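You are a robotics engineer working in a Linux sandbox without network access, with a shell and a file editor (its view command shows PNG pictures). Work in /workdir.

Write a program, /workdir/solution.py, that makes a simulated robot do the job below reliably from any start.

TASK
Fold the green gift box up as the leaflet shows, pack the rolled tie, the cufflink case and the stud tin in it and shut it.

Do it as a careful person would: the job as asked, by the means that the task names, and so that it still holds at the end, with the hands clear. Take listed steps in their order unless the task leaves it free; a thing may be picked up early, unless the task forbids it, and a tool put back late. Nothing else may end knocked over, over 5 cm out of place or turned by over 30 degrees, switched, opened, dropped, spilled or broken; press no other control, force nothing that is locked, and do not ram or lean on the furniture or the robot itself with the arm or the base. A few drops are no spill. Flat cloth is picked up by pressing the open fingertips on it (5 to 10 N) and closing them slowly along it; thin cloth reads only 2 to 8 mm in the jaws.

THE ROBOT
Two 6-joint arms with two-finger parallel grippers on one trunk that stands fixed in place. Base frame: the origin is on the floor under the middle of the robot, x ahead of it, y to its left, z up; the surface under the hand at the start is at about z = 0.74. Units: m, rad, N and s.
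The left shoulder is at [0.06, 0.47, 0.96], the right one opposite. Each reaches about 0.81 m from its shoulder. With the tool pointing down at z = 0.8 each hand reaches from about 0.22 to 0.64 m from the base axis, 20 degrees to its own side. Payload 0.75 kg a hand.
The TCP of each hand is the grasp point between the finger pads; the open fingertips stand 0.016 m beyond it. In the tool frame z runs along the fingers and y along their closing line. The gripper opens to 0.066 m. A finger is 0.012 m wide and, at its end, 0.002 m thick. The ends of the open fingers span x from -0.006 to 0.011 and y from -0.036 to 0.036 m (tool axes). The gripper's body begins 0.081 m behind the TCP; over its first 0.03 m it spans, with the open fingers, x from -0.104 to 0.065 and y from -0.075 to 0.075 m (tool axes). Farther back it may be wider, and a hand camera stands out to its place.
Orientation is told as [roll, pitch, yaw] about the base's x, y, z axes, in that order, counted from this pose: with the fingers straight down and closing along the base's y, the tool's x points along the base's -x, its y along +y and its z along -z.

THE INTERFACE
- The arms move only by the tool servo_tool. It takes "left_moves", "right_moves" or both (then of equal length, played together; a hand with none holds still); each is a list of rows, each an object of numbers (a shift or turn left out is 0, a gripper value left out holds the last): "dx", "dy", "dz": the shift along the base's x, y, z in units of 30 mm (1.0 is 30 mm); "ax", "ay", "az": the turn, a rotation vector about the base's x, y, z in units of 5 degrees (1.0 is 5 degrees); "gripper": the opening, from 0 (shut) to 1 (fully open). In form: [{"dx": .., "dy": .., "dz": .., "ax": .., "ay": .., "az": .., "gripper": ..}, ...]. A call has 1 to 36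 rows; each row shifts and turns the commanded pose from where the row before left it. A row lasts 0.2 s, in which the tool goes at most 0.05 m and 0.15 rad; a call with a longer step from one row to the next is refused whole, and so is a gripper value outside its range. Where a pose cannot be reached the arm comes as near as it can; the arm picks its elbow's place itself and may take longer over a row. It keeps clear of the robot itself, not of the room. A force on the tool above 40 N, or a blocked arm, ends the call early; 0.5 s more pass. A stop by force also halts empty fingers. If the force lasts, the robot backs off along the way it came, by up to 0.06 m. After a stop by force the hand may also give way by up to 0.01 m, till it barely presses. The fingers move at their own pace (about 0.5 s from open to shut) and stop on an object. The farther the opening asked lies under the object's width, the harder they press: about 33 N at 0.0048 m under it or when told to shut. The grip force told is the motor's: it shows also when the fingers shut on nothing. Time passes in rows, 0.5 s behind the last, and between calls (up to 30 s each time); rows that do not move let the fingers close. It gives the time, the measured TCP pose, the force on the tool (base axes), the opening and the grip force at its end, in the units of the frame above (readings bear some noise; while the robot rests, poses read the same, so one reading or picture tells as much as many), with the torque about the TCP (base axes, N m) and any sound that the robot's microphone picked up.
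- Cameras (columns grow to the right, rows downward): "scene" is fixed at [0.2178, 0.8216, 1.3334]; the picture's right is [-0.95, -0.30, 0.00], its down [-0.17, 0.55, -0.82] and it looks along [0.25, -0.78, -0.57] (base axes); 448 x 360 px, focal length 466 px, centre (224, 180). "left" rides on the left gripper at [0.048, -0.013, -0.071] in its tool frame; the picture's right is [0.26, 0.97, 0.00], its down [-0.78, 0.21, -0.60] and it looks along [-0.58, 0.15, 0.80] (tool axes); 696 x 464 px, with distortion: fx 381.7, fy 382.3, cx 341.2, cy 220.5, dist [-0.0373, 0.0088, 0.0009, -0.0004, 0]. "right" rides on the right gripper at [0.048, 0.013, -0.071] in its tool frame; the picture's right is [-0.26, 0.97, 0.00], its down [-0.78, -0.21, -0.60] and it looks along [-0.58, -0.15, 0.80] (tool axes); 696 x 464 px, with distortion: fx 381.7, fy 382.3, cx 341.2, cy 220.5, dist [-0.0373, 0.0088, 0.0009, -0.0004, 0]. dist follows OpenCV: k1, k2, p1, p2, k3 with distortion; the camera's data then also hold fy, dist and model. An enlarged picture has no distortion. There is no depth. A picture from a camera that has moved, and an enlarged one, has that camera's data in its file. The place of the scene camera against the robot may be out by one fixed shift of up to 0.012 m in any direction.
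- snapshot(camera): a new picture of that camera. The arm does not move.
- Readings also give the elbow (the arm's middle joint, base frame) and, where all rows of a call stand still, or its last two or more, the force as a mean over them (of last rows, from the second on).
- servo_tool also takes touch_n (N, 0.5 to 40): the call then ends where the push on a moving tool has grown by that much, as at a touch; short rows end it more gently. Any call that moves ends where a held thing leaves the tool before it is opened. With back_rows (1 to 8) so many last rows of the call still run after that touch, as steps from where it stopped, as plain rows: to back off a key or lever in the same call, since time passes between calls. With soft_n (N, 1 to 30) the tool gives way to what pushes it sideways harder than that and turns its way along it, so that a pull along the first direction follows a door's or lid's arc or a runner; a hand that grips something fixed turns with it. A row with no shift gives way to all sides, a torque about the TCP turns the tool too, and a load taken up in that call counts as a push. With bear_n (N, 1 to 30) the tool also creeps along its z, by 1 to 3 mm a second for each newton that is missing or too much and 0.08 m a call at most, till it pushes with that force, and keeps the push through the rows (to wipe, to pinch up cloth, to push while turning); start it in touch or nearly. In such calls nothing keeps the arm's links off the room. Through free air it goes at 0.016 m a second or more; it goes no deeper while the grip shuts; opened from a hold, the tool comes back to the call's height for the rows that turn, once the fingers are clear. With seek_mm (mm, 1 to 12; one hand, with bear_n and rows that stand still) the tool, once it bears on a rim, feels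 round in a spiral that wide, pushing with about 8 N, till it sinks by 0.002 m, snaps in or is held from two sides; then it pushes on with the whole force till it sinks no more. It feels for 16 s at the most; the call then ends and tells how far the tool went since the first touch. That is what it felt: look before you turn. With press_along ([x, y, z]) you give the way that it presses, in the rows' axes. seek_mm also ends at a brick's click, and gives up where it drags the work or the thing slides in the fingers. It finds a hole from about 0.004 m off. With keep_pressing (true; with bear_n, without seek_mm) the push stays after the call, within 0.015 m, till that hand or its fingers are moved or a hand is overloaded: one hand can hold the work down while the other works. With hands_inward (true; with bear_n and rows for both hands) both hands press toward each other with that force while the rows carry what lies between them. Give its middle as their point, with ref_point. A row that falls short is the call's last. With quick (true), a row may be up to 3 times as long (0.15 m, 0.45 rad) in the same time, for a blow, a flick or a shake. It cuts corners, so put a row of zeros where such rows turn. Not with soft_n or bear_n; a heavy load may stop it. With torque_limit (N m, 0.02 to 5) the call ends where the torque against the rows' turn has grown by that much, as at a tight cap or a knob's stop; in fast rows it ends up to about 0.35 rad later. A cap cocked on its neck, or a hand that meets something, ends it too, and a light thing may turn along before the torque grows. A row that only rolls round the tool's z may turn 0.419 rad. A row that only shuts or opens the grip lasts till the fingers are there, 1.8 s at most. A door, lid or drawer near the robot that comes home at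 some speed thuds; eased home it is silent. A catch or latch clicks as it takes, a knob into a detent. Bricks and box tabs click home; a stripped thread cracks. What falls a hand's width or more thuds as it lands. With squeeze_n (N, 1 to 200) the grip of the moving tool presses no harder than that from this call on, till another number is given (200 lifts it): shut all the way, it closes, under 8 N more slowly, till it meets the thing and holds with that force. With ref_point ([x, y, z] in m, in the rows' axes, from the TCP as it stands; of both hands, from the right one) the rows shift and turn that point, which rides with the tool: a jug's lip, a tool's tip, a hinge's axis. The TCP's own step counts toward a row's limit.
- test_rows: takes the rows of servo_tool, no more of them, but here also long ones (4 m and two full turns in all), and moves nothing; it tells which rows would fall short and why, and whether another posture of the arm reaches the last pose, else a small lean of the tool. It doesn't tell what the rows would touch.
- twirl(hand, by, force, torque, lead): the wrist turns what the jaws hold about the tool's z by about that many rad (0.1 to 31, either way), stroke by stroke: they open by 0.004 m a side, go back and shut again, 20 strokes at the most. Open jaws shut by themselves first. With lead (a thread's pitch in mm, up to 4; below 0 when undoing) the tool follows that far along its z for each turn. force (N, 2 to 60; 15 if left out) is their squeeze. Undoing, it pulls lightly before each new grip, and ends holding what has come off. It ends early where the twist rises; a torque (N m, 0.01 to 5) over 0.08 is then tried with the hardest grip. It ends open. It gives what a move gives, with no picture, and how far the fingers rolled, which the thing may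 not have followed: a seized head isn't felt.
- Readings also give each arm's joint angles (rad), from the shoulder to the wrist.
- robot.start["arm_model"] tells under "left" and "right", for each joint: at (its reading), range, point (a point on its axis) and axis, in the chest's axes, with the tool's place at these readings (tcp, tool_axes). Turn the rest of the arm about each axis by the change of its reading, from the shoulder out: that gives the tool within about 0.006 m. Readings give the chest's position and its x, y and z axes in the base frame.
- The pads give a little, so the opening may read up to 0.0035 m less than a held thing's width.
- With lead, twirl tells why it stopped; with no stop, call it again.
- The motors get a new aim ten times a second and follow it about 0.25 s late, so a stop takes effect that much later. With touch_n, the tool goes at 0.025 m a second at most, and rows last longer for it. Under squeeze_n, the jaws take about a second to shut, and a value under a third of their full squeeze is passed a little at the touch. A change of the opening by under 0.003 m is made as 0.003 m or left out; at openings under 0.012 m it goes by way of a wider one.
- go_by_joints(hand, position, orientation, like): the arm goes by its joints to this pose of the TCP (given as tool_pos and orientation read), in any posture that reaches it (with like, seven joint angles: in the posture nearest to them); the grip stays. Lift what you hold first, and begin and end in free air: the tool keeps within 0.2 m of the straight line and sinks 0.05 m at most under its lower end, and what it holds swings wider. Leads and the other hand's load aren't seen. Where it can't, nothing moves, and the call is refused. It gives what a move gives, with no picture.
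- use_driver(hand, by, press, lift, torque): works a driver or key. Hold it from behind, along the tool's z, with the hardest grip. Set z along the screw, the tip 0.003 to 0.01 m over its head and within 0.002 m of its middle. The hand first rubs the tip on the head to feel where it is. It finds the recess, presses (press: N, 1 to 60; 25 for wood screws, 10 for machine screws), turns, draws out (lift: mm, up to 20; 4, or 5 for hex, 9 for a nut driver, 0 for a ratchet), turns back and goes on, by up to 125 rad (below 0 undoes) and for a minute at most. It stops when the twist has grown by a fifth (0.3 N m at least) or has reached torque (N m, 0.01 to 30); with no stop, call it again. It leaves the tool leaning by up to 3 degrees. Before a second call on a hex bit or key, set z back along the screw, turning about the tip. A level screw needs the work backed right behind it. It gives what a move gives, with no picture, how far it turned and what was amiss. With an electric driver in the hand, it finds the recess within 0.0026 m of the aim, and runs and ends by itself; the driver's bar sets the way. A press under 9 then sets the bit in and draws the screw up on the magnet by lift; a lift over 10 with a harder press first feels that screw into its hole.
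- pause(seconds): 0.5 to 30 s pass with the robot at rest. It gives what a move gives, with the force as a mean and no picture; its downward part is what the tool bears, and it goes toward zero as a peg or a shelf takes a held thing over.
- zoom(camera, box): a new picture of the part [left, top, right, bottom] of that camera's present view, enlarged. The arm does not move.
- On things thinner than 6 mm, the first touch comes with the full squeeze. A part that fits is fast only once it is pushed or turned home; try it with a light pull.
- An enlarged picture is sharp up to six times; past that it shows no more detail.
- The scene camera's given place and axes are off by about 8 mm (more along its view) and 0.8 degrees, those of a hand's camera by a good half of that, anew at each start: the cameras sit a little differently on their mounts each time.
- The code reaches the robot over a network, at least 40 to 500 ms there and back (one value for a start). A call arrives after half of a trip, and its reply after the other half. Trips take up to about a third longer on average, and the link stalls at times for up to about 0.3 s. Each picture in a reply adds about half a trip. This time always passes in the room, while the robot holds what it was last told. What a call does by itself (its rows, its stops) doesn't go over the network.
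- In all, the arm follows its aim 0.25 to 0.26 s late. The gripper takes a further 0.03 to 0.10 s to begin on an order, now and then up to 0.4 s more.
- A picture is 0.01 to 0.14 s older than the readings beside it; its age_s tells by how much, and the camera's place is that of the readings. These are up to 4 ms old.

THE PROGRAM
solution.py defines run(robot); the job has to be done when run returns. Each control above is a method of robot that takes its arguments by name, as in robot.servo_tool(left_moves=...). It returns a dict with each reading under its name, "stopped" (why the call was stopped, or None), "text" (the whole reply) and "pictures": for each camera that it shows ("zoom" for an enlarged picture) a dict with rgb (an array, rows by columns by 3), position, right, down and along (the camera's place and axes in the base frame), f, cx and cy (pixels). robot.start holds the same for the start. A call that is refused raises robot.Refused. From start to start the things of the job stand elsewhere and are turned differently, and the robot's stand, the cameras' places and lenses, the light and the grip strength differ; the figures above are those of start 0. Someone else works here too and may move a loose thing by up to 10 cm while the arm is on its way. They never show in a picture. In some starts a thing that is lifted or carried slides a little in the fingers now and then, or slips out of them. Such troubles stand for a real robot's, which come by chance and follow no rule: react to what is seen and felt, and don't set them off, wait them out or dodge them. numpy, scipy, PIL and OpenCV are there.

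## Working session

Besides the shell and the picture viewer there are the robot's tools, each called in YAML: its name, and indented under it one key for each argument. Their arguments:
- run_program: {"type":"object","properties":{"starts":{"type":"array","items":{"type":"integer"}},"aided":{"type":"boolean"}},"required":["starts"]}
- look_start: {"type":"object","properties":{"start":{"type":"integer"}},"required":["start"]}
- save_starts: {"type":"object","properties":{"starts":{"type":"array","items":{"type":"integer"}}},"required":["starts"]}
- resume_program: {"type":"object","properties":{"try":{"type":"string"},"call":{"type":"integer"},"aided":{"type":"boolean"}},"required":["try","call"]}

Start 0 reads:
time: 0.0
left_tool_pos: [0.3365, 0.1109, 1.0366]
left_orientation: [0.01, 0.007, 0.0]
left_wrist_force: [0.3, -0.6, -0.2]
left_torque: [-0.01, -0.02, 0.0]
left_gripper_width: 0.0659
left_grip_force: 0.1
left_joint angles: [0.915, 0.34, 0.0, 1.187, 0.0, 1.628, 0.915]
left_elbow: [0.1548, 0.3459, 1.223]
right_tool_pos: [0.3326, -0.1219, 1.0323]
right_orientation: [-0.009, 0.007, 0.001]
right_wrist_force: [-0.5, 0.1, -0.4]
right_torque: [-0.02, 0.01, 0.02]
right_gripper_width: 0.0659
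right_grip_force: 0.0
right_joint angles: [0.908, 0.297, 0.0, 1.265, 0.0, 1.592, 0.904]
right_elbow: [0.149, -0.356, 1.2301]
chest position: [0.0001, -0.0, 0.96]
chest axes: [[1.0, 0.0, 0.0], [0.0, 1.0, 0.0], [0.0, 0.0, 1.0]]
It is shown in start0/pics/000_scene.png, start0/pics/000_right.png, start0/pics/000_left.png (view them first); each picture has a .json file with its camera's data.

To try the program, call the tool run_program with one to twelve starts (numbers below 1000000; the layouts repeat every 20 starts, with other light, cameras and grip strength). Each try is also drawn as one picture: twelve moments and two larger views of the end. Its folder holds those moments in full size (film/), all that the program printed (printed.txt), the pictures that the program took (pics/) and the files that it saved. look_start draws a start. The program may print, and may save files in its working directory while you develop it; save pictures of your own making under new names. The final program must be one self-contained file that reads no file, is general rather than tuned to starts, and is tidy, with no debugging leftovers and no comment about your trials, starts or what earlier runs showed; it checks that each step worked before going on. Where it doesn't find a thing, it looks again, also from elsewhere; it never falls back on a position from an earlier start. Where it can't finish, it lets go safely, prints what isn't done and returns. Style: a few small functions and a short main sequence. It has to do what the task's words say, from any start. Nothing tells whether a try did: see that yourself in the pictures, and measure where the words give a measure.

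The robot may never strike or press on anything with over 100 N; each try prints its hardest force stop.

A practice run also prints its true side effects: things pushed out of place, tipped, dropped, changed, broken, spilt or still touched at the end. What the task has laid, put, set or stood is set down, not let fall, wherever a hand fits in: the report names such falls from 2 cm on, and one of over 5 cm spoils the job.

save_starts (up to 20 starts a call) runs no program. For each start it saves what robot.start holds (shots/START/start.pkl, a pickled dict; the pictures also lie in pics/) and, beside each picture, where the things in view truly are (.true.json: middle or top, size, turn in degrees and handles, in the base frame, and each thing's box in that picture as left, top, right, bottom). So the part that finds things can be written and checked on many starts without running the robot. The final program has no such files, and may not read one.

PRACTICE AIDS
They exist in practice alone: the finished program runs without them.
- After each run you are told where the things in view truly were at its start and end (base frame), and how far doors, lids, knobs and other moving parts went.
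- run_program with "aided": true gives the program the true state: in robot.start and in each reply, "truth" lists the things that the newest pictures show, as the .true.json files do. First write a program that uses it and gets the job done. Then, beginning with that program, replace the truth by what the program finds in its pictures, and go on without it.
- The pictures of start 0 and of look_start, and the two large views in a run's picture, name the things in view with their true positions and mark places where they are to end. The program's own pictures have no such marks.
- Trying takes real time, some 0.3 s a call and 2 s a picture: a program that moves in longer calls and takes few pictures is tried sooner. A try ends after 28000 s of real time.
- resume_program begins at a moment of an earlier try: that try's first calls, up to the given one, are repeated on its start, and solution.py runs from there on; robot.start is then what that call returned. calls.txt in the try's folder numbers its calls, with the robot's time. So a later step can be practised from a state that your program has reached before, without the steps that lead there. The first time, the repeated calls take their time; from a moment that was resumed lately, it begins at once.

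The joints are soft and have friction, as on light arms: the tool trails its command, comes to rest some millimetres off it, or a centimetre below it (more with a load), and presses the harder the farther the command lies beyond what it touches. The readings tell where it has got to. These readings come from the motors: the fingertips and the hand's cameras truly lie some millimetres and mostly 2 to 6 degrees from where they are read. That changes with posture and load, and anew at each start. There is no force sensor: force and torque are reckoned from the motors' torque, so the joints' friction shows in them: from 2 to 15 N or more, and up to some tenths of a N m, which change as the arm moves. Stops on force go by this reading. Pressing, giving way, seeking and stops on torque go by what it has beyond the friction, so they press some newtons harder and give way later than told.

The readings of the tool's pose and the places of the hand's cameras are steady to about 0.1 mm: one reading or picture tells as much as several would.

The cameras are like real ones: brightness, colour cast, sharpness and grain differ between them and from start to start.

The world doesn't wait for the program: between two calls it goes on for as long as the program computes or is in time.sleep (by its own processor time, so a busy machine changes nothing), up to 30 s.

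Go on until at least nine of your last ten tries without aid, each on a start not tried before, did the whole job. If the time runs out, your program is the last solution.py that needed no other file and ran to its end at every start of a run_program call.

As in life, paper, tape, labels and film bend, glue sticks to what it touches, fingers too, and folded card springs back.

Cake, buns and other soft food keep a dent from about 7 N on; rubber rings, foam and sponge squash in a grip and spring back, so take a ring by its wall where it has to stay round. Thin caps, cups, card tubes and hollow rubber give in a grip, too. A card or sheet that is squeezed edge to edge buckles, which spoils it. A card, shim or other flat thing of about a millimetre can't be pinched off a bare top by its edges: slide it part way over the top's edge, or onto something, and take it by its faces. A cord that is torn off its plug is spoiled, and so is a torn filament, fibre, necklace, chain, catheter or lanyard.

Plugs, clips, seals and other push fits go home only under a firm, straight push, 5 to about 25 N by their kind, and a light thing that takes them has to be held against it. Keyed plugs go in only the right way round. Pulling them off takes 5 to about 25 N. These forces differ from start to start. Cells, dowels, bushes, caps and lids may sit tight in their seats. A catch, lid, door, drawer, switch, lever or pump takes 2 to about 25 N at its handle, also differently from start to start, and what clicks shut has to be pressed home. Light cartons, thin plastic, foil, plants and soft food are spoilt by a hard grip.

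```bash
cd /workdir; ls -laR . | head -50; for f in start0/pics/*.json; do echo $f; cat $f; echo; done; nproc; free -g; python3 -c "import cv2, numpy, scipy, PIL; print(cv2.__version__, numpy.__version__, scipy.__version__, PIL.__version__)"
```

```text
.:
total 16
drwxr-xr-x  4 agent agent 4096 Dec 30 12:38 .
drwxr-xr-x 22 root  root  4096 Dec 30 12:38 ..
drwxr-xr-x  2 agent agent 4096 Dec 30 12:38 pics
drwxr-xr-x  3 agent agent 4096 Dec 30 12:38 start0

./pics:
total 8
drwxr-xr-x 2 agent agent 4096 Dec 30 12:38 .
drwxr-xr-x 4 agent agent 4096 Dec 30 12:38 ..

./start0:
total 12
drwxr-xr-x 3 agent agent 4096 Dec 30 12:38 .
drwxr-xr-x 4 agent agent 4096 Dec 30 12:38 ..
drwxr-xr-x 2 agent agent 4096 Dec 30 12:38 pics

./start0/pics:
total 1100
drwxr-xr-x 2 agent agent   4096 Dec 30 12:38 .
drwxr-xr-x 3 agent agent   4096 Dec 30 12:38 ..
-rw-r--r-- 1 agent agent    277 Jan  1  1970 000_left.json
-rw-r--r-- 1 agent agent 444176 Jan  1  1970 000_left.png
-rw-r--r-- 1 agent agent    278 Jan  1  1970 000_right.json
-rw-r--r-- 1 agent agent 372083 Jan  1  1970 000_right.png
-rw-r--r-- 1 agent agent    197 Jan  1  1970 000_scene.json
-rw-r--r-- 1 agent agent 282640 Jan  1  1970 000_scene.png
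start0/pics/000_left.json
{"position": [0.2882, 0.0975, 1.1078], "right": [-0.2572, 0.9663, 0.0115], "down": [0.7802, 0.2006, 0.5925], "along": [0.5702, 0.1614, -0.8056], "f": 381.7, "cx": 341.2, "cy": 220.5, "fy": 382.3, "dist": [-0.0373, 0.0088, 0.0009, -0.0004, 0], "model": "radial", "age_s": 0.041}
start0/pics/000_right.json
{"position": [0.2852, -0.1085, 1.1046], "right": [0.2535, 0.9672, -0.0113], "down": [0.7805, -0.1977, 0.593], "along": [0.5713, -0.1592, -0.8052], "f": 381.7, "cx": 341.2, "cy": 220.5, "fy": 382.3, "dist": [-0.0373, 0.0088, 0.0009, -0.0004, 0], "model": "radial", "age_s": 0.03}
start0/pics/000_scene.json
{"position": [0.2178, 0.8216, 1.3334], "right": [-0.9528, -0.3035, 0.0], "down": [-0.1743, 0.5473, -0.8186], "along": [0.2485, -0.78, -0.5744], "f": 466.4, "cx": 224.0, "cy": 180.0, "age_s": 0.062}
2
               total        used        free      shared  buff/cache   available
Mem:               3           0           3           0           0           3
Swap:              0           0           0
4.12.0 2.3.5 1.16.1 12.3.0
```

View /workdir/start0/pics/000_scene.png

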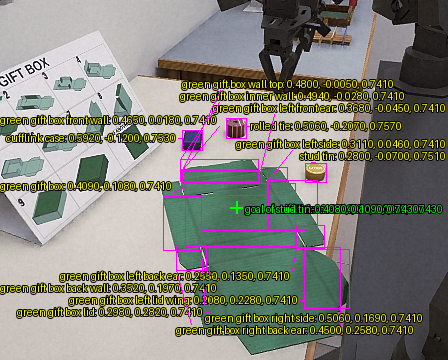

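View /workdir/start0/pics/000_right.png

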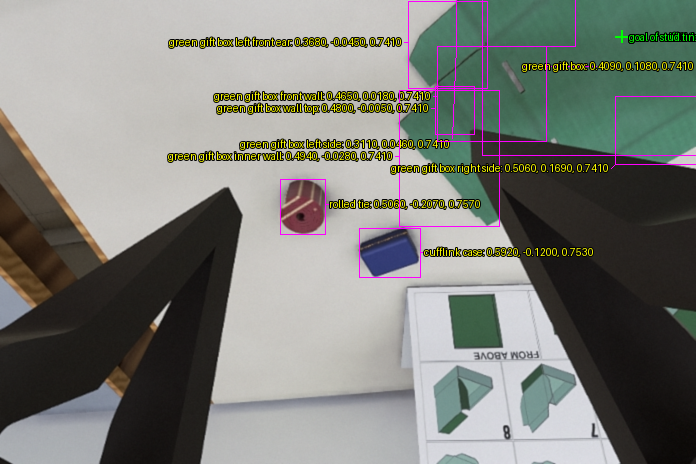

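View /workdir/start0/pics/000_left.png

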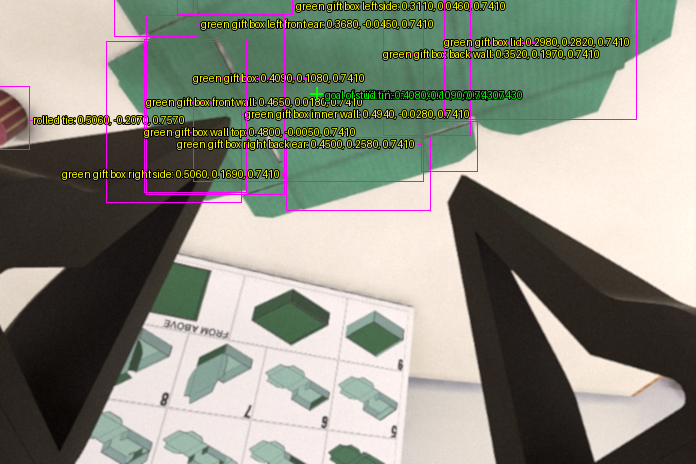

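save_starts:
  starts: [0,1,2,3,4,5,6,7,8,9,10,11,12,13,14,15,16,17,18,19]

```text
shots/0: start.pkl, pics/000_scene.true.json, pics/000_right.true.json, pics/000_left.true.json
shots/1: start.pkl, pics/000_scene.true.json, pics/000_right.true.json, pics/000_left.true.json
shots/2: start.pkl, pics/000_scene.true.json, pics/000_right.true.json, pics/000_left.true.json
shots/3: start.pkl, pics/000_scene.true.json, pics/000_right.true.json, pics/000_left.true.json
shots/4: start.pkl, pics/000_scene.true.json, pics/000_right.true.json, pics/000_left.true.json
shots/5: start.pkl, pics/000_scene.true.json, pics/000_right.true.json, pics/000_left.true.json
shots/6: start.pkl, pics/000_scene.true.json, pics/000_right.true.json, pics/000_left.true.json
shots/7: start.pkl, pics/000_scene.true.json, pics/000_right.true.json, pics/000_left.true.json
shots/8: start.pkl, pics/000_scene.true.json, pics/000_right.true.json, pics/000_left.true.json
shots/9: start.pkl, pics/000_scene.true.json, pics/000_right.true.json, pics/000_left.true.json
shots/10: start.pkl, pics/000_scene.true.json, pics/000_right.true.json, pics/000_left.true.json
shots/11: start.pkl, pics/000_scene.true.json, pics/000_right.true.json, pics/000_left.true.json
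shots/12: start.pkl, pics/000_scene.true.json, pics/000_right.true.json, pics/000_left.true.json
shots/13: start.pkl, pics/000_scene.true.json, pics/000_right.true.json, pics/000_left.true.json
shots/14: start.pkl, pics/000_scene.true.json, pics/000_right.true.json, pics/000_left.true.json
shots/15: start.pkl, pics/000_scene.true.json, pics/000_right.true.json, pics/000_left.true.json
shots/16: start.pkl, pics/000_scene.true.json, pics/000_right.true.json, pics/000_left.true.json
shots/17: start.pkl, pics/000_scene.true.json, pics/000_right.true.json, pics/000_left.true.json
shots/18: start.pkl, pics/000_scene.true.json, pics/000_right.true.json, pics/000_left.true.json
shots/19: start.pkl, pics/000_scene.true.json, pics/000_right.true.json, pics/000_left.true.json
```

```bash
cd /workdir; ls -R shots/0; cat shots/0/pics/000_scene.true.json; echo; python3 -c "
import pickle
s=pickle.load(open('shots/0/start.pkl','rb'))
for k,v in s.items():
    if k=='pictures':
        for c,p in v.items(): print(c,{a:(b.shape if hasattr(b,'shape') else b) for a,b in p.items()})
    else: print(k,repr(v))
"
```

```text
shots/0:
pics
start.pkl

shots/0/pics:
000_left.json
000_left.png
000_left.true.json
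000_right.json
000_right.png
000_right.true.json
000_scene.json
000_scene.png
000_scene.true.json
{"time_s": 0.0, "things": [{"name": "green gift box", "centre": [0.409, 0.108, 0.741], "size": [0.183, 0.163, 0.003], "yaw": 32.0, "tilt": 0, "foot_top_z": [0.74, 0.743], "box": [185, 183, 295, 246]}, {"name": "rolled tie", "centre": [0.506, -0.207, 0.757], "size": [0.05, 0.05, 0.034], "yaw": 26.0, "tilt": 0, "foot_top_z": [0.74, 0.774], "box": [226, 118, 246, 138]}, {"name": "green gift box inside", "top": [0.408, 0.109, 0.743], "size": [0.156, 0.126], "yaw": 32.0}, {"name": "cufflink case", "centre": [0.592, -0.12, 0.753], "size": [0.062, 0.044, 0.026], "yaw": 106.0, "tilt": 0, "foot_top_z": [0.74, 0.766], "box": [182, 130, 202, 150]}, {"name": "stud tin", "centre": [0.28, -0.07, 0.751], "size": [0.046, 0.046, 0.022], "yaw": -163.0, "tilt": 0, "foot_top_z": [0.74, 0.762], "box": [305, 163, 326, 182]}, {"name": "green gift box left side", "centre": [0.311, 0.046, 0.741], "moves": "turns", "axis": [-0.53, 0.85, 0.0], "pivot": [0.331, 0.059, 0.741], "now": 0.0, "shut_open": [90.0, 0.0], "box": [268, 180, 317, 229]}, {"name": "green gift box left front ear", "centre": [0.368, -0.045, 0.741], "handles": [[0.389, -0.059, 0.741]], "moves": "turns", "axis": [-0.85, -0.53, 0.0], "pivot": [0.352, -0.021, 0.741], "now": -0.0, "shut_open": [90.0, 0.0], "box": [261, 167, 287, 183]}, {"name": "green gift box left back ear", "centre": [0.255, 0.135, 0.741], "handles": [[0.252, 0.157, 0.741]], "moves": "turns", "axis": [0.85, 0.53, 0.0], "pivot": [0.269, 0.112, 0.741], "now": 0.0, "shut_open": [90.0, 0.0], "box": [296, 225, 324, 248]}, {"name": "green gift box back wall", "centre": [0.352, 0.197, 0.741], "moves": "turns", "axis": [0.85, 0.53, 0.0], "pivot": [0.365, 0.177, 0.741], "now": -0.0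, "shut_open": [90.0, 0.0], "box": [201, 230, 305, 265]}, {"name": "green gift box front wall", "centre": [0.465, 0.018, 0.741], "moves": "turns", "axis": [-0.85, -0.53, 0.0], "pivot": [0.452, 0.039, 0.741], "now": -0.0, "shut_open": [90.0, 0.0], "box": [181, 171, 267, 195]}, {"name": "green gift box left lid wing", "centre": [0.208, 0.228, 0.741], "handles": [[0.19, 0.23, 0.741]], "moves": "turns", "axis": [-0.53, 0.85, 0.0], "pivot": [0.225, 0.236, 0.741], "now": 0.0, "shut_open": [90.0, 0.0], "box": [304, 249, 349, 308]}, {"name": "green gift box lid", "centre": [0.298, 0.282, 0.741], "moves": "turns", "axis": [0.85, 0.53, 0.0], "pivot": [0.339, 0.217, 0.741], "now": -0.0, "shut_open": [90.0, 0.0], "box": [209, 247, 340, 335]}, {"name": "green gift box inner wall", "centre": [0.494, -0.028, 0.741], "handles": [[0.502, -0.041, 0.741]], "moves": "turns", "axis": [-0.85, -0.53, 0.0], "pivot": [0.481, -0.008, 0.741], "now": -0.0, "shut_open": [90.0, 0.0], "box": [180, 159, 258, 181]}, {"name": "green gift box right side", "centre": [0.506, 0.169, 0.741], "moves": "turns", "axis": [0.53, -0.85, 0.0], "pivot": [0.486, 0.156, 0.741], "now": 0.0, "shut_open": [90.0, 0.0], "box": [163, 196, 201, 250]}, {"name": "green gift box wall top", "centre": [0.48, -0.005, 0.741], "moves": "turns", "axis": [-0.85, -0.53, 0.0], "pivot": [0.478, -0.002, 0.741], "now": -0.0, "shut_open": [90.0, 0.0], "box": [182, 170, 259, 182]}, {"name": "green gift box right back ear", "centre": [0.45, 0.258, 0.741], "handles": [[0.435, 0.273, 0.741]], "moves": "turns", "axis": [0.85, 0.53, 0.0], "pivot": [0.465, 0.236, 0.741], "now": 0.0, "shut_open": [90.0, 0.0], "box": [176, 245, 206, 270]}]}
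stopped None
text 'time: 0.0\nleft_tool_pos: [0.3365, 0.1109, 1.0366]\nleft_orientation: [0.01, 0.007, 0.0]\nleft_wrist_force: [0.3, -0.6, -0.2]\nleft_torque: [-0.01, -0.02, 0.0]\nleft_gripper_width: 0.0659\nleft_grip_force: 0.1\nleft_joint angles: [0.915, 0.34, 0.0, 1.187, 0.0, 1.628, 0.915]\nleft_elbow: [0.1548, 0.3459, 1.223]\nright_tool_pos: [0.3326, -0.1219, 1.0323]\nright_orientation: [-0.009, 0.007, 0.001]\nright_wrist_force: [-0.5, 0.1, -0.4]\nright_torque: [-0.02, 0.01, 0.02]\nright_gripper_width: 0.0659\nright_grip_force: 0.0\nright_joint angles: [0.908, 0.297, 0.0, 1.265, 0.0, 1.592, 0.904]\nright_elbow: [0.149, -0.356, 1.2301]\nchest position: [0.0001, -0.0, 0.96]\nchest axes: [[1.0, 0.0, 0.0], [0.0, 1.0, 0.0], [0.0, 0.0, 1.0]]'
time 0.0
left_tool_pos [0.3365, 0.1109, 1.0366]
left_orientation [0.01, 0.007, 0.0]
left_wrist_force [0.3, -0.6, -0.2]
left_torque [-0.01, -0.02, 0.0]
left_gripper_width 0.0659
left_grip_force 0.1
left_joint angles [0.915, 0.34, 0.0, 1.187, 0.0, 1.628, 0.915]
left_elbow [0.1548, 0.3459, 1.223]
right_tool_pos [0.3326, -0.1219, 1.0323]
right_orientation [-0.009, 0.007, 0.001]
right_wrist_force [-0.5, 0.1, -0.4]
right_torque [-0.02, 0.01, 0.02]
right_gripper_width 0.0659
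right_grip_force 0.0
right_joint angles [0.908, 0.297, 0.0, 1.265, 0.0, 1.592, 0.904]
right_elbow [0.149, -0.356, 1.2301]
chest position [0.0001, -0.0, 0.96]
chest axes [[1.0, 0.0, 0.0], [0.0, 1.0, 0.0], [0.0, 0.0, 1.0]]
scene {'position': (3,), 'right': (3,), 'down': (3,), 'along': (3,), 'f': 466.4, 'cx': 224.0, 'cy': 180.0, 'age_s': 0.062, 'rgb': (360, 448, 3)}
right {'position': (3,), 'right': (3,), 'down': (3,), 'along': (3,), 'f': 381.7, 'cx': 341.2, 'cy': 220.5, 'fy': 382.3, 'dist': (5,), 'model': 'radial', 'age_s': 0.03, 'rgb': (464, 696, 3)}
left {'position': (3,), 'right': (3,), 'down': (3,), 'along': (3,), 'f': 381.7, 'cx': 341.2, 'cy': 220.5, 'fy': 382.3, 'dist': (5,), 'model': 'radial', 'age_s': 0.041, 'rgb': (464, 696, 3)}
arm_model {'left': {'at': [0.91455, 0.33999, 0.0, 1.18647, 0.00052, 1.62804, 0.91403], 'range': [[-3.05433, 3.05433], [-1.81514, 1.22173], [0.0, 0.0], [0.03491, 3.10669], [-3.05433, 3.05433], [-1.8326, 2.19911], [-3.05433, 3.05433]], 'point': [[0.06, 0.47, -0.048], [0.06, 0.47, 0.0], [0.06, 0.47, 0.0], [0.1553, 0.3462, 0.263], [0.2772, 0.1879, 0.2718], [0.3381, 0.1088, 0.2762], [0.3373, 0.1098, 0.1715]], 'axis': [[0.0, 0.0, -1.0], [0.7923, 0.6101, 0.0], [0.0, 0.0, 0.0], [0.7923, 0.6101, 0.0], [-0.6095, 0.7915, -0.0443], [0.7923, 0.6101, -0.0006], [0.0084, -0.01, 0.9999]], 'slides': [False, False, False, False, False, False, False], 'tcp': [0.3365, 0.1108, 0.0765], 'tool_axes': [[-1.0, -0.0003, 0.0076], [-0.0002, 1.0, 0.01], [-0.0076, 0.01, -0.9999]]}, 'right': {'at': [0.9067, 0.29636, 0.0, 1.26571, 0.0, 1.59139, 0.90443], 'range': [[-3.05433, 3.05433], [-1.81514, 1.22173], [0.0, 0.0], [0.03491, 3.10669], [-3.05433, 3.05433], [-1.8326, 2.19911], [-3.05433, 3.05433]], 'point': [[0.06, -0.47, -0.0481], [0.06, -0.47, 0.0], [0.06, -0.47, 0.0],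 [0.1491, -0.3562, 0.2695], [0.2724, -0.1987, 0.2713], [0.334, -0.1199, 0.2722], [0.3332, -0.1209, 0.1674]], 'axis': [[0.0, 0.0, 1.0], [-0.7875, 0.6163, 0.0], [0.0, 0.0, 0.0], [-0.7875, 0.6163, 0.0], [0.6163, 0.7875, 0.0088], [-0.7875, 0.6163, 0.0001], [-0.0073, -0.0092, -0.9999]], 'slides': [False, False, False, False, False, False, False], 'tcp': [0.3326, -0.1218, 0.0724], 'tool_axes': [[-1.0, -0.0015, 0.0065], [-0.0016, 1.0, -0.0092], [-0.0065, -0.0092, -0.9999]]}}
```

```bash
cd /workdir; python3 -c "
import json,glob
for s in range(20):
    T={}
    for c in ['scene','left','right']:
        for t in json.load(open(f'shots/{s}/pics/000_{c}.true.json'))['things']: T[t['name']]=t
    print(s, *[(n.split()[-1],T[n]['centre'],T[n]['size'],T[n]['yaw']) for n in ['green gift box','rolled tie','cufflink case','stud tin'] if n in T])
    if s==0: print(sorted(T))
    print('   ', [n for n in T if not n.startswith('green gift') and n not in ['rolled tie','cufflink case','stud tin']])
"
python3 -c "
from PIL import Image
W=Image.new('RGB',(448*4,360*5))
for s in range(20):
    W.paste(Image.open(f'/workdir/shots/{s}/pics/000_scene.png'),((s%4)*448,(s//4)*360))
W.save('/tmp/all_scene.png')
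"
```

```text
0 ('box', [0.409, 0.108, 0.741], [0.183, 0.163, 0.003], 32.0) ('tie', [0.506, -0.207, 0.757], [0.05, 0.05, 0.034], 26.0) ('case', [0.592, -0.12, 0.753], [0.062, 0.044, 0.026], 106.0) ('tin', [0.28, -0.07, 0.751], [0.046, 0.046, 0.022], -163.0)
['cufflink case', 'green gift box', 'green gift box back wall', 'green gift box front wall', 'green gift box inner wall', 'green gift box inside', 'green gift box left back ear', 'green gift box left front ear', 'green gift box left lid wing', 'green gift box left side', 'green gift box lid', 'green gift box right back ear', 'green gift box right side', 'green gift box wall top', 'rolled tie', 'stud tin']
    []
1 ('box', [0.323, 0.145, 0.741], [0.183, 0.163, 0.003], -2.0) ('tie', [0.449, -0.098, 0.757], [0.05, 0.05, 0.034], 111.0) ('case', [0.366, -0.155, 0.753], [0.062, 0.044, 0.026], -95.0) ('tin', [0.349, -0.07, 0.751], [0.046, 0.046, 0.022], 45.0)
    []
2 ('box', [0.441, 0.256, 0.741], [0.183, 0.163, 0.003], -19.0) ('tie', [0.414, -0.131, 0.757], [0.05, 0.05, 0.034], 100.0) ('case', [0.419, -0.04, 0.753], [0.062, 0.044, 0.026], 25.0) ('tin', [0.318, 0.026, 0.751], [0.046, 0.046, 0.022], 120.0)
    []
3 ('box', [0.305, 0.193, 0.741], [0.183, 0.163, 0.003], 1.0) ('tie', [0.569, -0.054, 0.757], [0.05, 0.05, 0.034], -89.0) ('case', [0.326, -0.167, 0.753], [0.062, 0.044, 0.026], 67.0) ('tin', [0.325, -0.07, 0.751], [0.046, 0.046, 0.022], 80.0)
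    ['box leaflet']
4 ('box', [0.435, 0.035, 0.741], [0.183, 0.163, 0.003], 5.0) ('tie', [0.623, -0.142, 0.757], [0.05, 0.05, 0.034], -28.0) ('case', [0.602, -0.234, 0.753], [0.062, 0.044, 0.026], 42.0) ('tin', [0.436, -0.218, 0.751], [0.046, 0.046, 0.022], -61.0)
    []
5 ('box', [0.307, 0.114, 0.741], [0.183, 0.163, 0.003], 0.0) ('tie', [0.408, -0.127, 0.757], [0.05, 0.05, 0.034], -167.0) ('case', [0.324, -0.125, 0.753], [0.062, 0.044, 0.026], 33.0) ('tin', [0.499, 0.069, 0.751], [0.046, 0.046, 0.022], -75.0)
    []
6 ('box', [0.473, 0.122, 0.741], [0.183, 0.163, 0.003], -1.0) ('tie', [0.324, -0.146, 0.757], [0.05, 0.05, 0.034], -1.0) ('case', [0.642, -0.108, 0.753], [0.062, 0.044, 0.026], 80.0) ('tin', [0.308, -0.042, 0.751], [0.046, 0.046, 0.022], 98.0)
    []
7 ('box', [0.313, 0.131, 0.741], [0.183, 0.163, 0.003], 23.0) ('case', [0.369, -0.104, 0.753], [0.062, 0.044, 0.026], -70.0) ('tin', [0.291, -0.112, 0.751], [0.046, 0.046, 0.022], -68.0)
    []
8 ('box', [0.263, 0.197, 0.741], [0.183, 0.163, 0.003], -17.0) ('tie', [0.433, -0.012, 0.757], [0.05, 0.05, 0.034], 162.0) ('case', [0.282, -0.244, 0.753], [0.062, 0.044, 0.026], 85.0) ('tin', [0.274, -0.05, 0.751], [0.046, 0.046, 0.022], -7.0)
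    ['box leaflet']
9 ('box', [0.46, 0.109, 0.741], [0.183, 0.163, 0.003], -7.0) ('tie', [0.639, -0.176, 0.757], [0.05, 0.05, 0.034], 177.0) ('case', [0.596, -0.091, 0.753], [0.062, 0.044, 0.026], -97.0) ('tin', [0.397, -0.125, 0.751], [0.046, 0.046, 0.022], -120.0)
    []
10 ('box', [0.285, 0.053, 0.741], [0.183, 0.163, 0.003], 15.0) ('tie', [0.419, -0.175, 0.757], [0.05, 0.05, 0.034], 17.0) ('case', [0.298, -0.247, 0.753], [0.062, 0.044, 0.026], -149.0) ('tin', [0.474, -0.268, 0.751], [0.046, 0.046, 0.022], -149.0)
    ['box leaflet']
11 ('box', [0.262, 0.065, 0.741], [0.183, 0.163, 0.003], -1.0) ('tie', [0.438, -0.127, 0.757], [0.05, 0.05, 0.034], 5.0) ('case', [0.336, -0.206, 0.753], [0.062, 0.044, 0.026], -22.0) ('tin', [0.425, -0.255, 0.751], [0.046, 0.046, 0.022], 128.0)
    ['box leaflet']
12 ('box', [0.432, 0.249, 0.741], [0.183, 0.163, 0.003], -34.0) ('tie', [0.535, -0.144, 0.757], [0.05, 0.05, 0.034], 32.0) ('case', [0.521, 0.031, 0.753], [0.062, 0.044, 0.026], -154.0) ('tin', [0.383, -0.005, 0.751], [0.046, 0.046, 0.022], 47.0)
    []
13 ('box', [0.366, 0.203, 0.741], [0.183, 0.163, 0.003], -5.0) ('tie', [0.296, -0.081, 0.757], [0.05, 0.05, 0.034], 169.0) ('case', [0.533, -0.142, 0.753], [0.062, 0.044, 0.026], -122.0) ('tin', [0.428, -0.067, 0.751], [0.046, 0.046, 0.022], -105.0)
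    []
14 ('box', [0.406, 0.202, 0.741], [0.183, 0.163, 0.003], 12.0) ('tie', [0.4, -0.277, 0.757], [0.05, 0.05, 0.034], 110.0) ('case', [0.321, -0.09, 0.753], [0.062, 0.044, 0.026], -158.0) ('tin', [0.525, -0.029, 0.751], [0.046, 0.046, 0.022], 73.0)
    []
15 ('box', [0.362, 0.115, 0.741], [0.183, 0.163, 0.003], -4.0) ('tie', [0.285, -0.236, 0.757], [0.05, 0.05, 0.034], -16.0) ('case', [0.443, -0.204, 0.753], [0.062, 0.044, 0.026], 88.0) ('tin', [0.591, -0.056, 0.751], [0.046, 0.046, 0.022], 103.0)
    []
16 ('box', [0.436, 0.073, 0.741], [0.183, 0.163, 0.003], 25.0) ('tie', [0.393, -0.344, 0.757], [0.05, 0.05, 0.034], -24.0) ('case', [0.594, -0.264, 0.753], [0.062, 0.044, 0.026], 153.0) ('tin', [0.505, -0.241, 0.751], [0.046, 0.046, 0.022], -154.0)
    []
17 ('box', [0.424, 0.057, 0.741], [0.183, 0.163, 0.003], -27.0) ('tie', [0.582, -0.137, 0.757], [0.05, 0.05, 0.034], 149.0) ('case', [0.634, -0.302, 0.753], [0.062, 0.044, 0.026], -48.0) ('tin', [0.429, -0.207, 0.751], [0.046, 0.046, 0.022], -61.0)
    []
18 ('box', [0.387, 0.006, 0.741], [0.183, 0.163, 0.003], -13.0) ('tie', [0.572, -0.323, 0.757], [0.05, 0.05, 0.034], 171.0) ('case', [0.317, -0.36, 0.753], [0.062, 0.044, 0.026], 135.0) ('tin', [0.565, -0.128, 0.751], [0.046, 0.046, 0.022], -126.0)
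    []
19 ('box', [0.458, -0.005, 0.741], [0.183, 0.163, 0.003], 13.0) ('tie', [0.535, -0.237, 0.757], [0.05, 0.05, 0.034], 126.0) ('case', [0.411, -0.302, 0.753], [0.062, 0.044, 0.026], 158.0) ('tin', [0.282, -0.234, 0.751], [0.046, 0.046, 0.022], -106.0)
    []
```

View /tmp/all_scene.png

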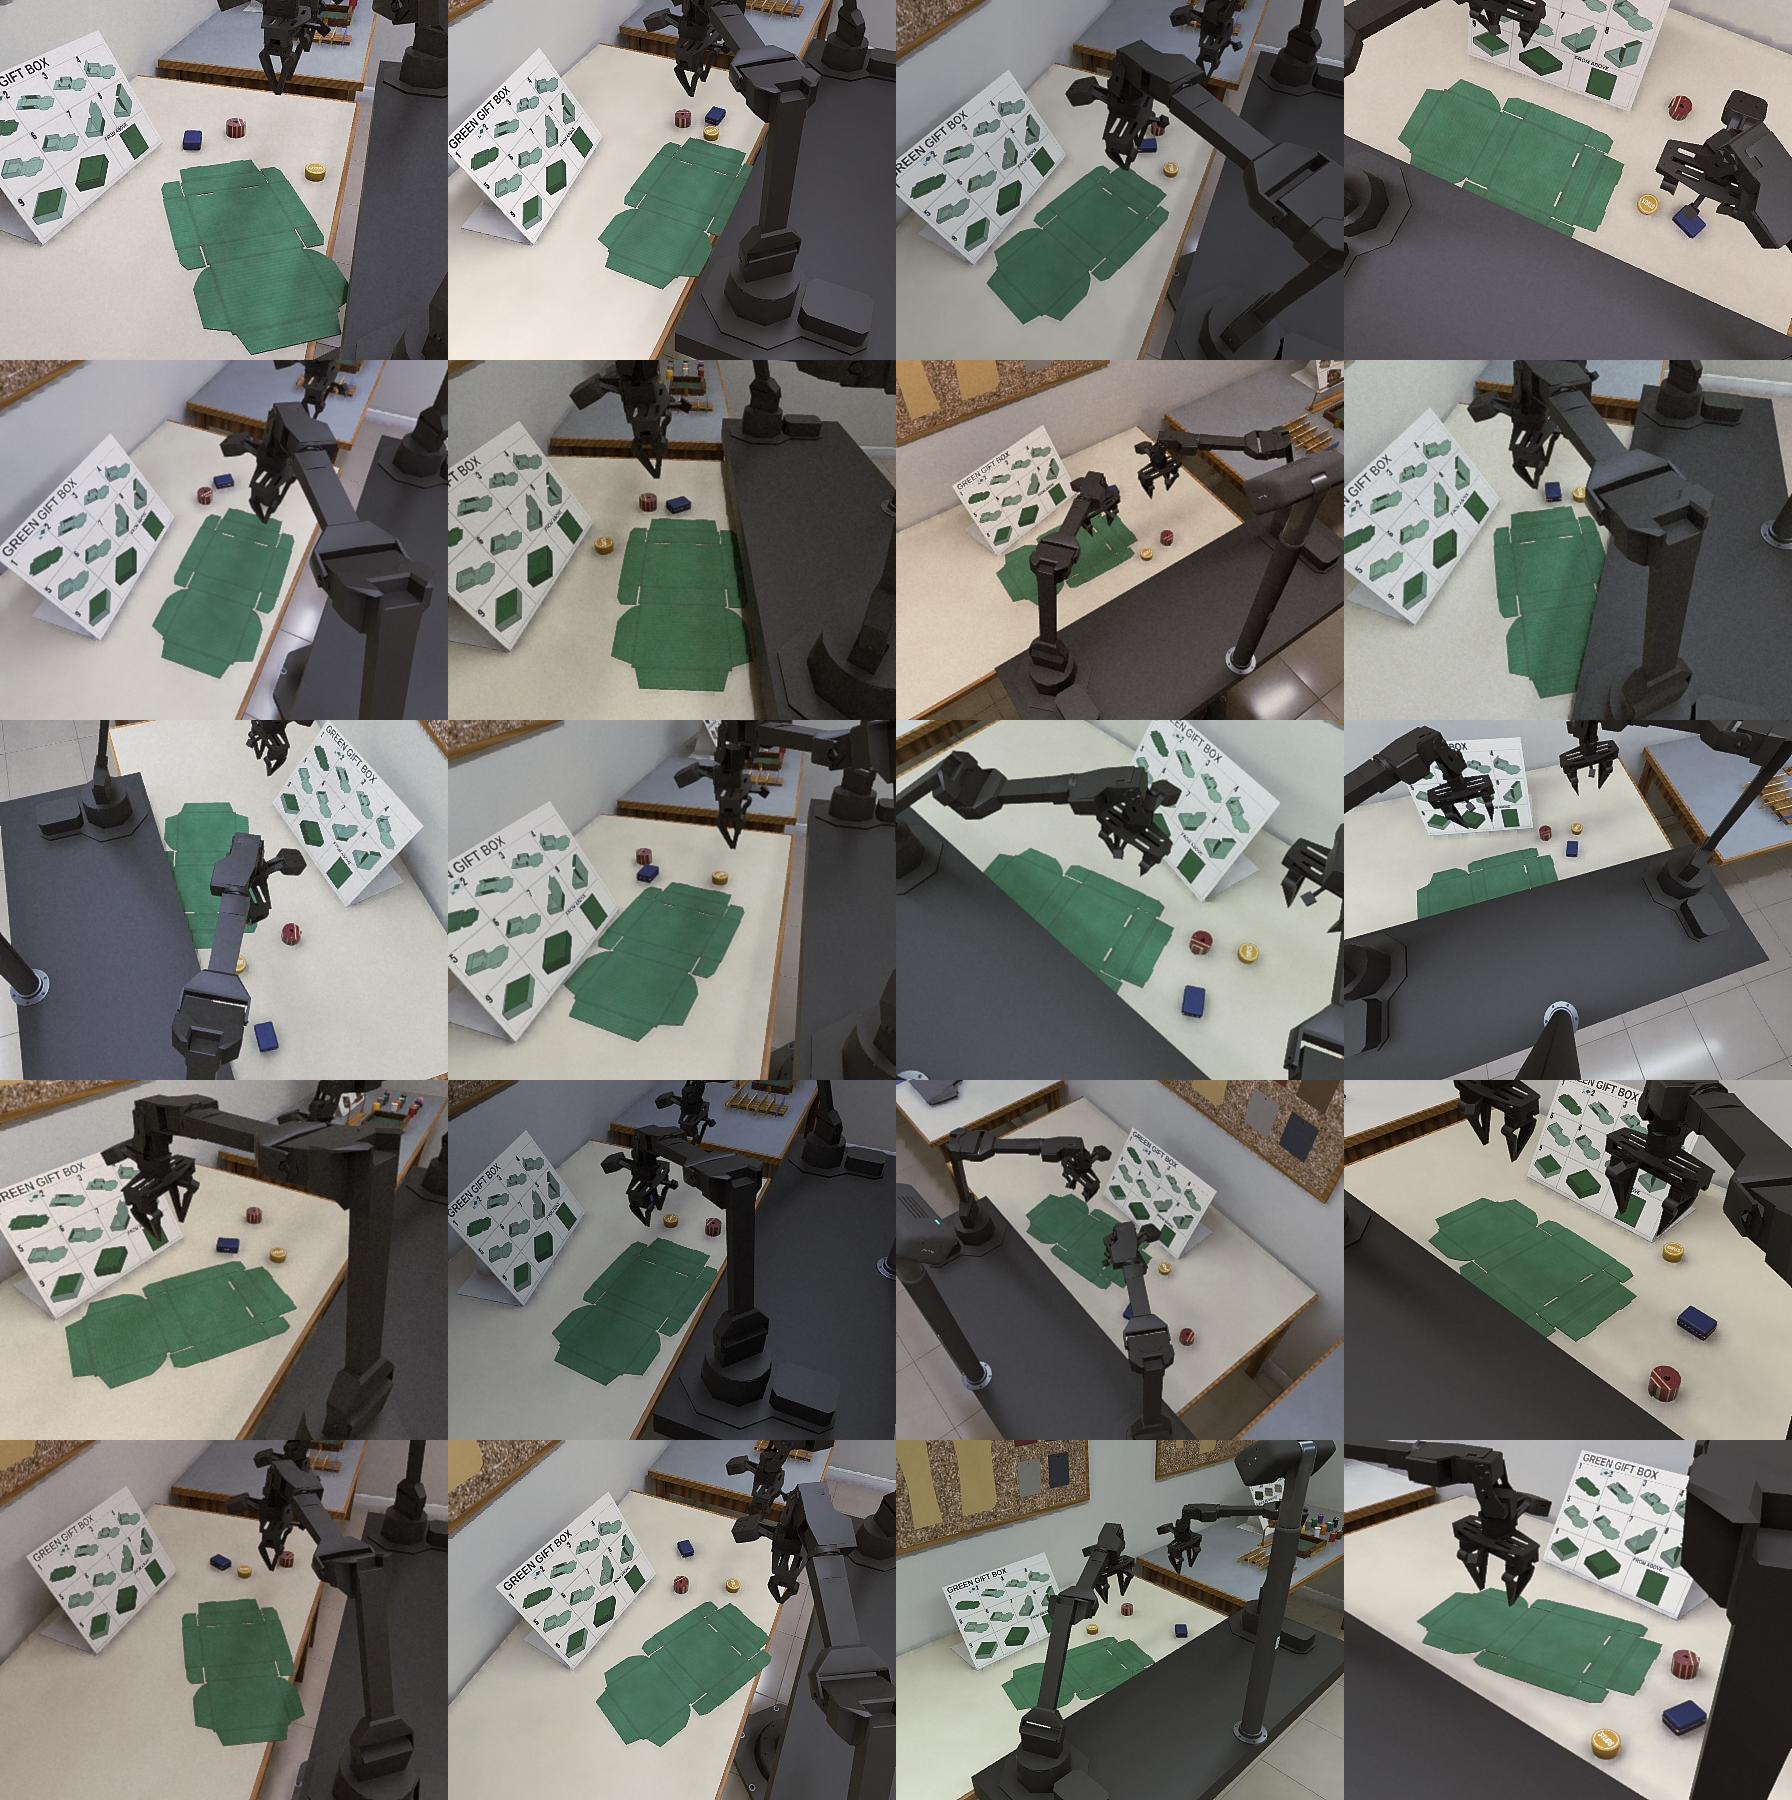

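```bash
cd /workdir; cat > solution.py <<'EOF'
import numpy as np, pickle
from PIL import Image
def run(robot):
    print(robot.start.keys())
    import json
    print(json.dumps(robot.start.get('truth'), indent=0)[:200])
    r = robot.zoom(camera='scene', box=[0,0,448,360])
    print(r['text']); print({k:(v if k!='rgb' else v.shape) for k,v in r['pictures']['zoom'].items()})
    r = robot.zoom(camera='scene', box=[0,60,180,260])
    r = robot.zoom(camera='scene', box=[20,80,100,160])
    r = robot.zoom(camera='scene', box=[0,120,80,200])
    r = robot.zoom(camera='scene', box=[60,80,140,160])
    # tilt left hand to look at leaflet
    r = robot.servo_tool(left_moves=[dict(ay=-1.0,dy=0.2,dz=0.1)]*7)
    print(r['text']); print(r.keys(), r['pictures'].keys())
    r = robot.snapshot(camera='left')
    print(r['text'])
    r = robot.zoom(camera='left', box=[0,0,696,464])
    print({k:(v if k!='rgb' else v.shape) for k,v in r['pictures']['zoom'].items()})
EOF
```

```text
(no output)
```

run_program:
  starts: [0]
  aided: true

```text
start 0: the program ran to its end; ended at 3 s after 8 calls; force stops 0; side effects: none; picture: runs/002_start0/film.png
truly, at the start (base frame, m): green gift box middle [0.409, 0.108, 0.741], turned 32.0 degrees; rolled tie middle [0.506, -0.207, 0.757], turned 26.0 degrees; green gift box inside top [0.408, 0.109, 0.743], turned 32.0 degrees; cufflink case middle [0.592, -0.12, 0.753], turned 106.0 degrees; stud tin middle [0.28, -0.07, 0.751], turned -163.0 degrees; green gift box left side middle [0.311, 0.046, 0.741], turned to 0.0 degrees (shut 90.0, open 0.0); green gift box left front ear middle [0.368, -0.045, 0.741], turned to -0.0 degrees (shut 90.0, open 0.0); green gift box left back ear middle [0.255, 0.135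, 0.741], turned to 0.0 degrees (shut 90.0, open 0.0); green gift box back wall middle [0.352, 0.197, 0.741], turned to -0.0 degrees (shut 90.0, open 0.0); green gift box front wall middle [0.465, 0.018, 0.741], turned to -0.0 degrees (shut 90.0, open 0.0); green gift box left lid wing middle [0.208, 0.228, 0.741], turned to 0.0 degrees (shut 90.0, open 0.0); green gift box lid middle [0.298, 0.282, 0.741], turned to -0.0 degrees (shut 90.0, open 0.0); green gift box inner wall middle [0.494, -0.028, 0.741], turned to -0.0 degrees (shut 90.0, open 0.0); green gift box right side middle [0.506, 0.169, 0.741], turned to 0.0 degrees (shut 90.0, open 0.0); green gift box wall top middle [0.48, -0.005, 0.741], turned to -0.0 degrees (shut 90.0, open 0.0); green gift box right back ear middle [0.45, 0.258, 0.741], turned to 0.0 degrees (shut 90.0, open 0.0)
truly, at the end (base frame, m): green gift box middle [0.409, 0.108, 0.741], turned 32.0 degrees; rolled tie middle [0.506, -0.207, 0.757], turned 26.0 degrees; green gift box inside top [0.408, 0.109, 0.743], turned 32.0 degrees; cufflink case middle [0.592, -0.12, 0.753], turned 106.0 degrees; stud tin middle [0.28, -0.07, 0.751], turned -163.0 degrees; green gift box left front ear middle [0.368, -0.045, 0.741], turned to -0.0 degrees (shut 90.0, open 0.0); green gift box back wall middle [0.352, 0.197, 0.741], turned to -0.0 degrees (shut 90.0, open 0.0); green gift box left back ear middle [0.255, 0.135, 0.741], turned to 0.0 degrees (shut 90.0, open 0.0); green gift box left side middle [0.311, 0.046, 0.741], turned to 0.0 degrees (shut 90.0, open 0.0); green gift box inner wall middle [0.494, -0.028, 0.741], turned to -0.0 degrees (shut 90.0, open 0.0); green gift box lid middle [0.298, 0.282, 0.741], turned to -0.0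 degrees (shut 90.0, open 0.0); green gift box wall top middle [0.48, -0.005, 0.741], turned to -0.0 degrees (shut 90.0, open 0.0); green gift box front wall middle [0.465, 0.018, 0.741], turned to -0.0 degrees (shut 90.0, open 0.0); green gift box left lid wing middle [0.208, 0.228, 0.741], turned to 0.0 degrees (shut 90.0, open 0.0); green gift box right back ear middle [0.45, 0.258, 0.741], turned to 0.0 degrees (shut 90.0, open 0.0); green gift box right side middle [0.506, 0.169, 0.741], turned to 0.0 degrees (shut 90.0, open 0.0)
truly, parts that move: green gift box left side turns from 90 (shut) to 0 (open) degrees: 0 at the start, 0 to 0 on the way, 0 at the end; green gift box left front ear turns from 90 (shut) to 0 (open) degrees: -0 at the start, -0 to -0 on the way, -0 at the end; green gift box left back ear turns from 90 (shut) to 0 (open) degrees: 0 at the start, 0 to 0 on the way, 0 at the end; green gift box back wall turns from 90 (shut) to 0 (open) degrees: -0 at the start, -0 to -0 on the way, -0 at the end; green gift box front wall turns from 90 (shut) to 0 (open) degrees: -0 at the start, -0 to -0 on the way, -0 at the end; green gift box left lid wing turns from 90 (shut) to 0 (open) degrees: 0 at the start, 0 to 0 on the way, 0 at the end; green gift box lid turns from 90 (shut) to 0 (open) degrees: -0 at the start, -0 to -0 on the way, -0 at the end; green gift box inner wall turns from 90 (shut) to 0 (open) degrees: -0 at the start, -0 to -0 on the way, -0 at the end
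dict_keys(['stopped', 'text', 'time', 'left_tool_pos', 'left_orientation', 'left_wrist_force', 'left_torque', 'left_gripper_width', 'left_grip_force', 'left_joint angles', 'left_elbow', 'right_tool_pos', 'right_orientation', 'right_wrist_force', 'right_torque', 'right_gripper_width', 'right_grip_force', 'right_joint angles', 'right_elbow', 'chest position', 'chest axes', 'truth', 'pictures', 'arm_model'])
[
{
"name": "green gift box",
"centre": [
0.409,
0.108,
0.741
],
"size": [
0.183,
0.163,
0.003
],
"yaw": 32.0,
"tilt": 0,
"foot_top_z": [
0.74,
0.743
]
},
{
"name": "rolled tie",
"centre": [
0.506,
-0
1.00 times; it has an f, cx and cy of its own
{'position': array([0.2178, 0.8216, 1.3334]), 'right': array([-0.9528, -0.3035,  0.    ]), 'down': array([-0.1743,  0.5473, -0.8186]), 'along': array([ 0.2485, -0.78  , -0.5744]), 'f': 466.4, 'cx': 224.0, 'cy': 180.0, 'age_s': 0.076, 'rgb': (360, 448, 3)}
time: 2.8
left_tool_pos: [0.3382, 0.1511, 1.0515]
left_orientation: [0.026, -0.59, -0.018]
left_wrist_force: [5.7, -10.3, 2.8]
left_torque: [0.18, 0.12, 0.16]
left_gripper_width: 0.0659
left_grip_force: 0.1
left_joint angles: [1.093, 0.021, 0.0, 1.686, -0.565, 1.211, 1.227]
left_elbow: [0.09, 0.4121, 1.2591]
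right_tool_pos: [0.3328, -0.1219, 1.0325]
right_orientation: [-0.011, 0.005, 0.002]
right_wrist_force: [-1.6, -2.2, -2.3]
right_torque: [0.18, -0.09, -0.01]
right_gripper_width: 0.0659
right_grip_force: 0.0
right_joint angles: [0.908, 0.297, 0.0, 1.265, -0.002, 1.592, 0.904]
right_elbow: [0.149, -0.356, 1.2301]
left joints allow a turn about the tool's z of: [4.189, -1.745]
chest position: [0.0001, -0.0, 0.96]
chest axes: [[1.0, 0.0, 0.0], [0.0, 1.0, 0.0], [0.0, 0.0, 1.0]]
dict_keys(['stopped', 'text', 'time', 'left_tool_pos', 'left_orientation', 'left_wrist_force', 'left_torque', 'left_gripper_width', 'left_grip_force', 'left_joint angles', 'left_elbow', 'right_tool_pos', 'right_orientation', 'right_wrist_force', 'right_torque', 'right_gripper_width', 'right_grip_force', 'right_joint angles', 'right_elbow', "left joints allow a turn about the tool's z of", 'chest position', 'chest axes', 'truth', 'pictures']) dict_keys([])
taken
{'position': array([0.2574, 0.1391, 1.0833]), 'right': array([-0.21  ,  0.9703, -0.1207]), 'down': array([0.3081, 0.1827, 0.9336]), 'along': array([ 0.9279,  0.1589, -0.3373]), 'f': 365.7, 'cx': 340.5, 'cy': 219.0, 'age_s': 0.025, 'rgb': (460, 696, 3)}
```

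```bash
cd /workdir; ls -R runs/002_start0; cat runs/002_start0/calls.txt
```

```text
runs/002_start0:
calls.txt
film
film.png
pics
printed.txt
solution.py

runs/002_start0/film:
00_0s.png
01_0s.png
02_0s.png
03_0s.png
04_0s.png
05_0s.png
06_3s.png
07_3s.png
08_3s.png
09_3s.png
10_3s.png
11_3s.png

runs/002_start0/pics:
000_left.json
000_left.png
000_right.json
000_right.png
000_scene.json
000_scene.png
001_zoom.json
001_zoom.png
002_zoom.json
002_zoom.png
003_zoom.json
003_zoom.png
004_zoom.json
004_zoom.png
005_zoom.json
005_zoom.png
007_left.json
007_left.png
008_zoom.json
008_zoom.png
1 0.1 s zoom
2 0.2 s zoom
3 0.4 s zoom
4 0.6 s zoom
5 0.8 s zoom
6 2.8 s servo_tool
7 2.9 s snapshot
8 3.1 s zoom
```

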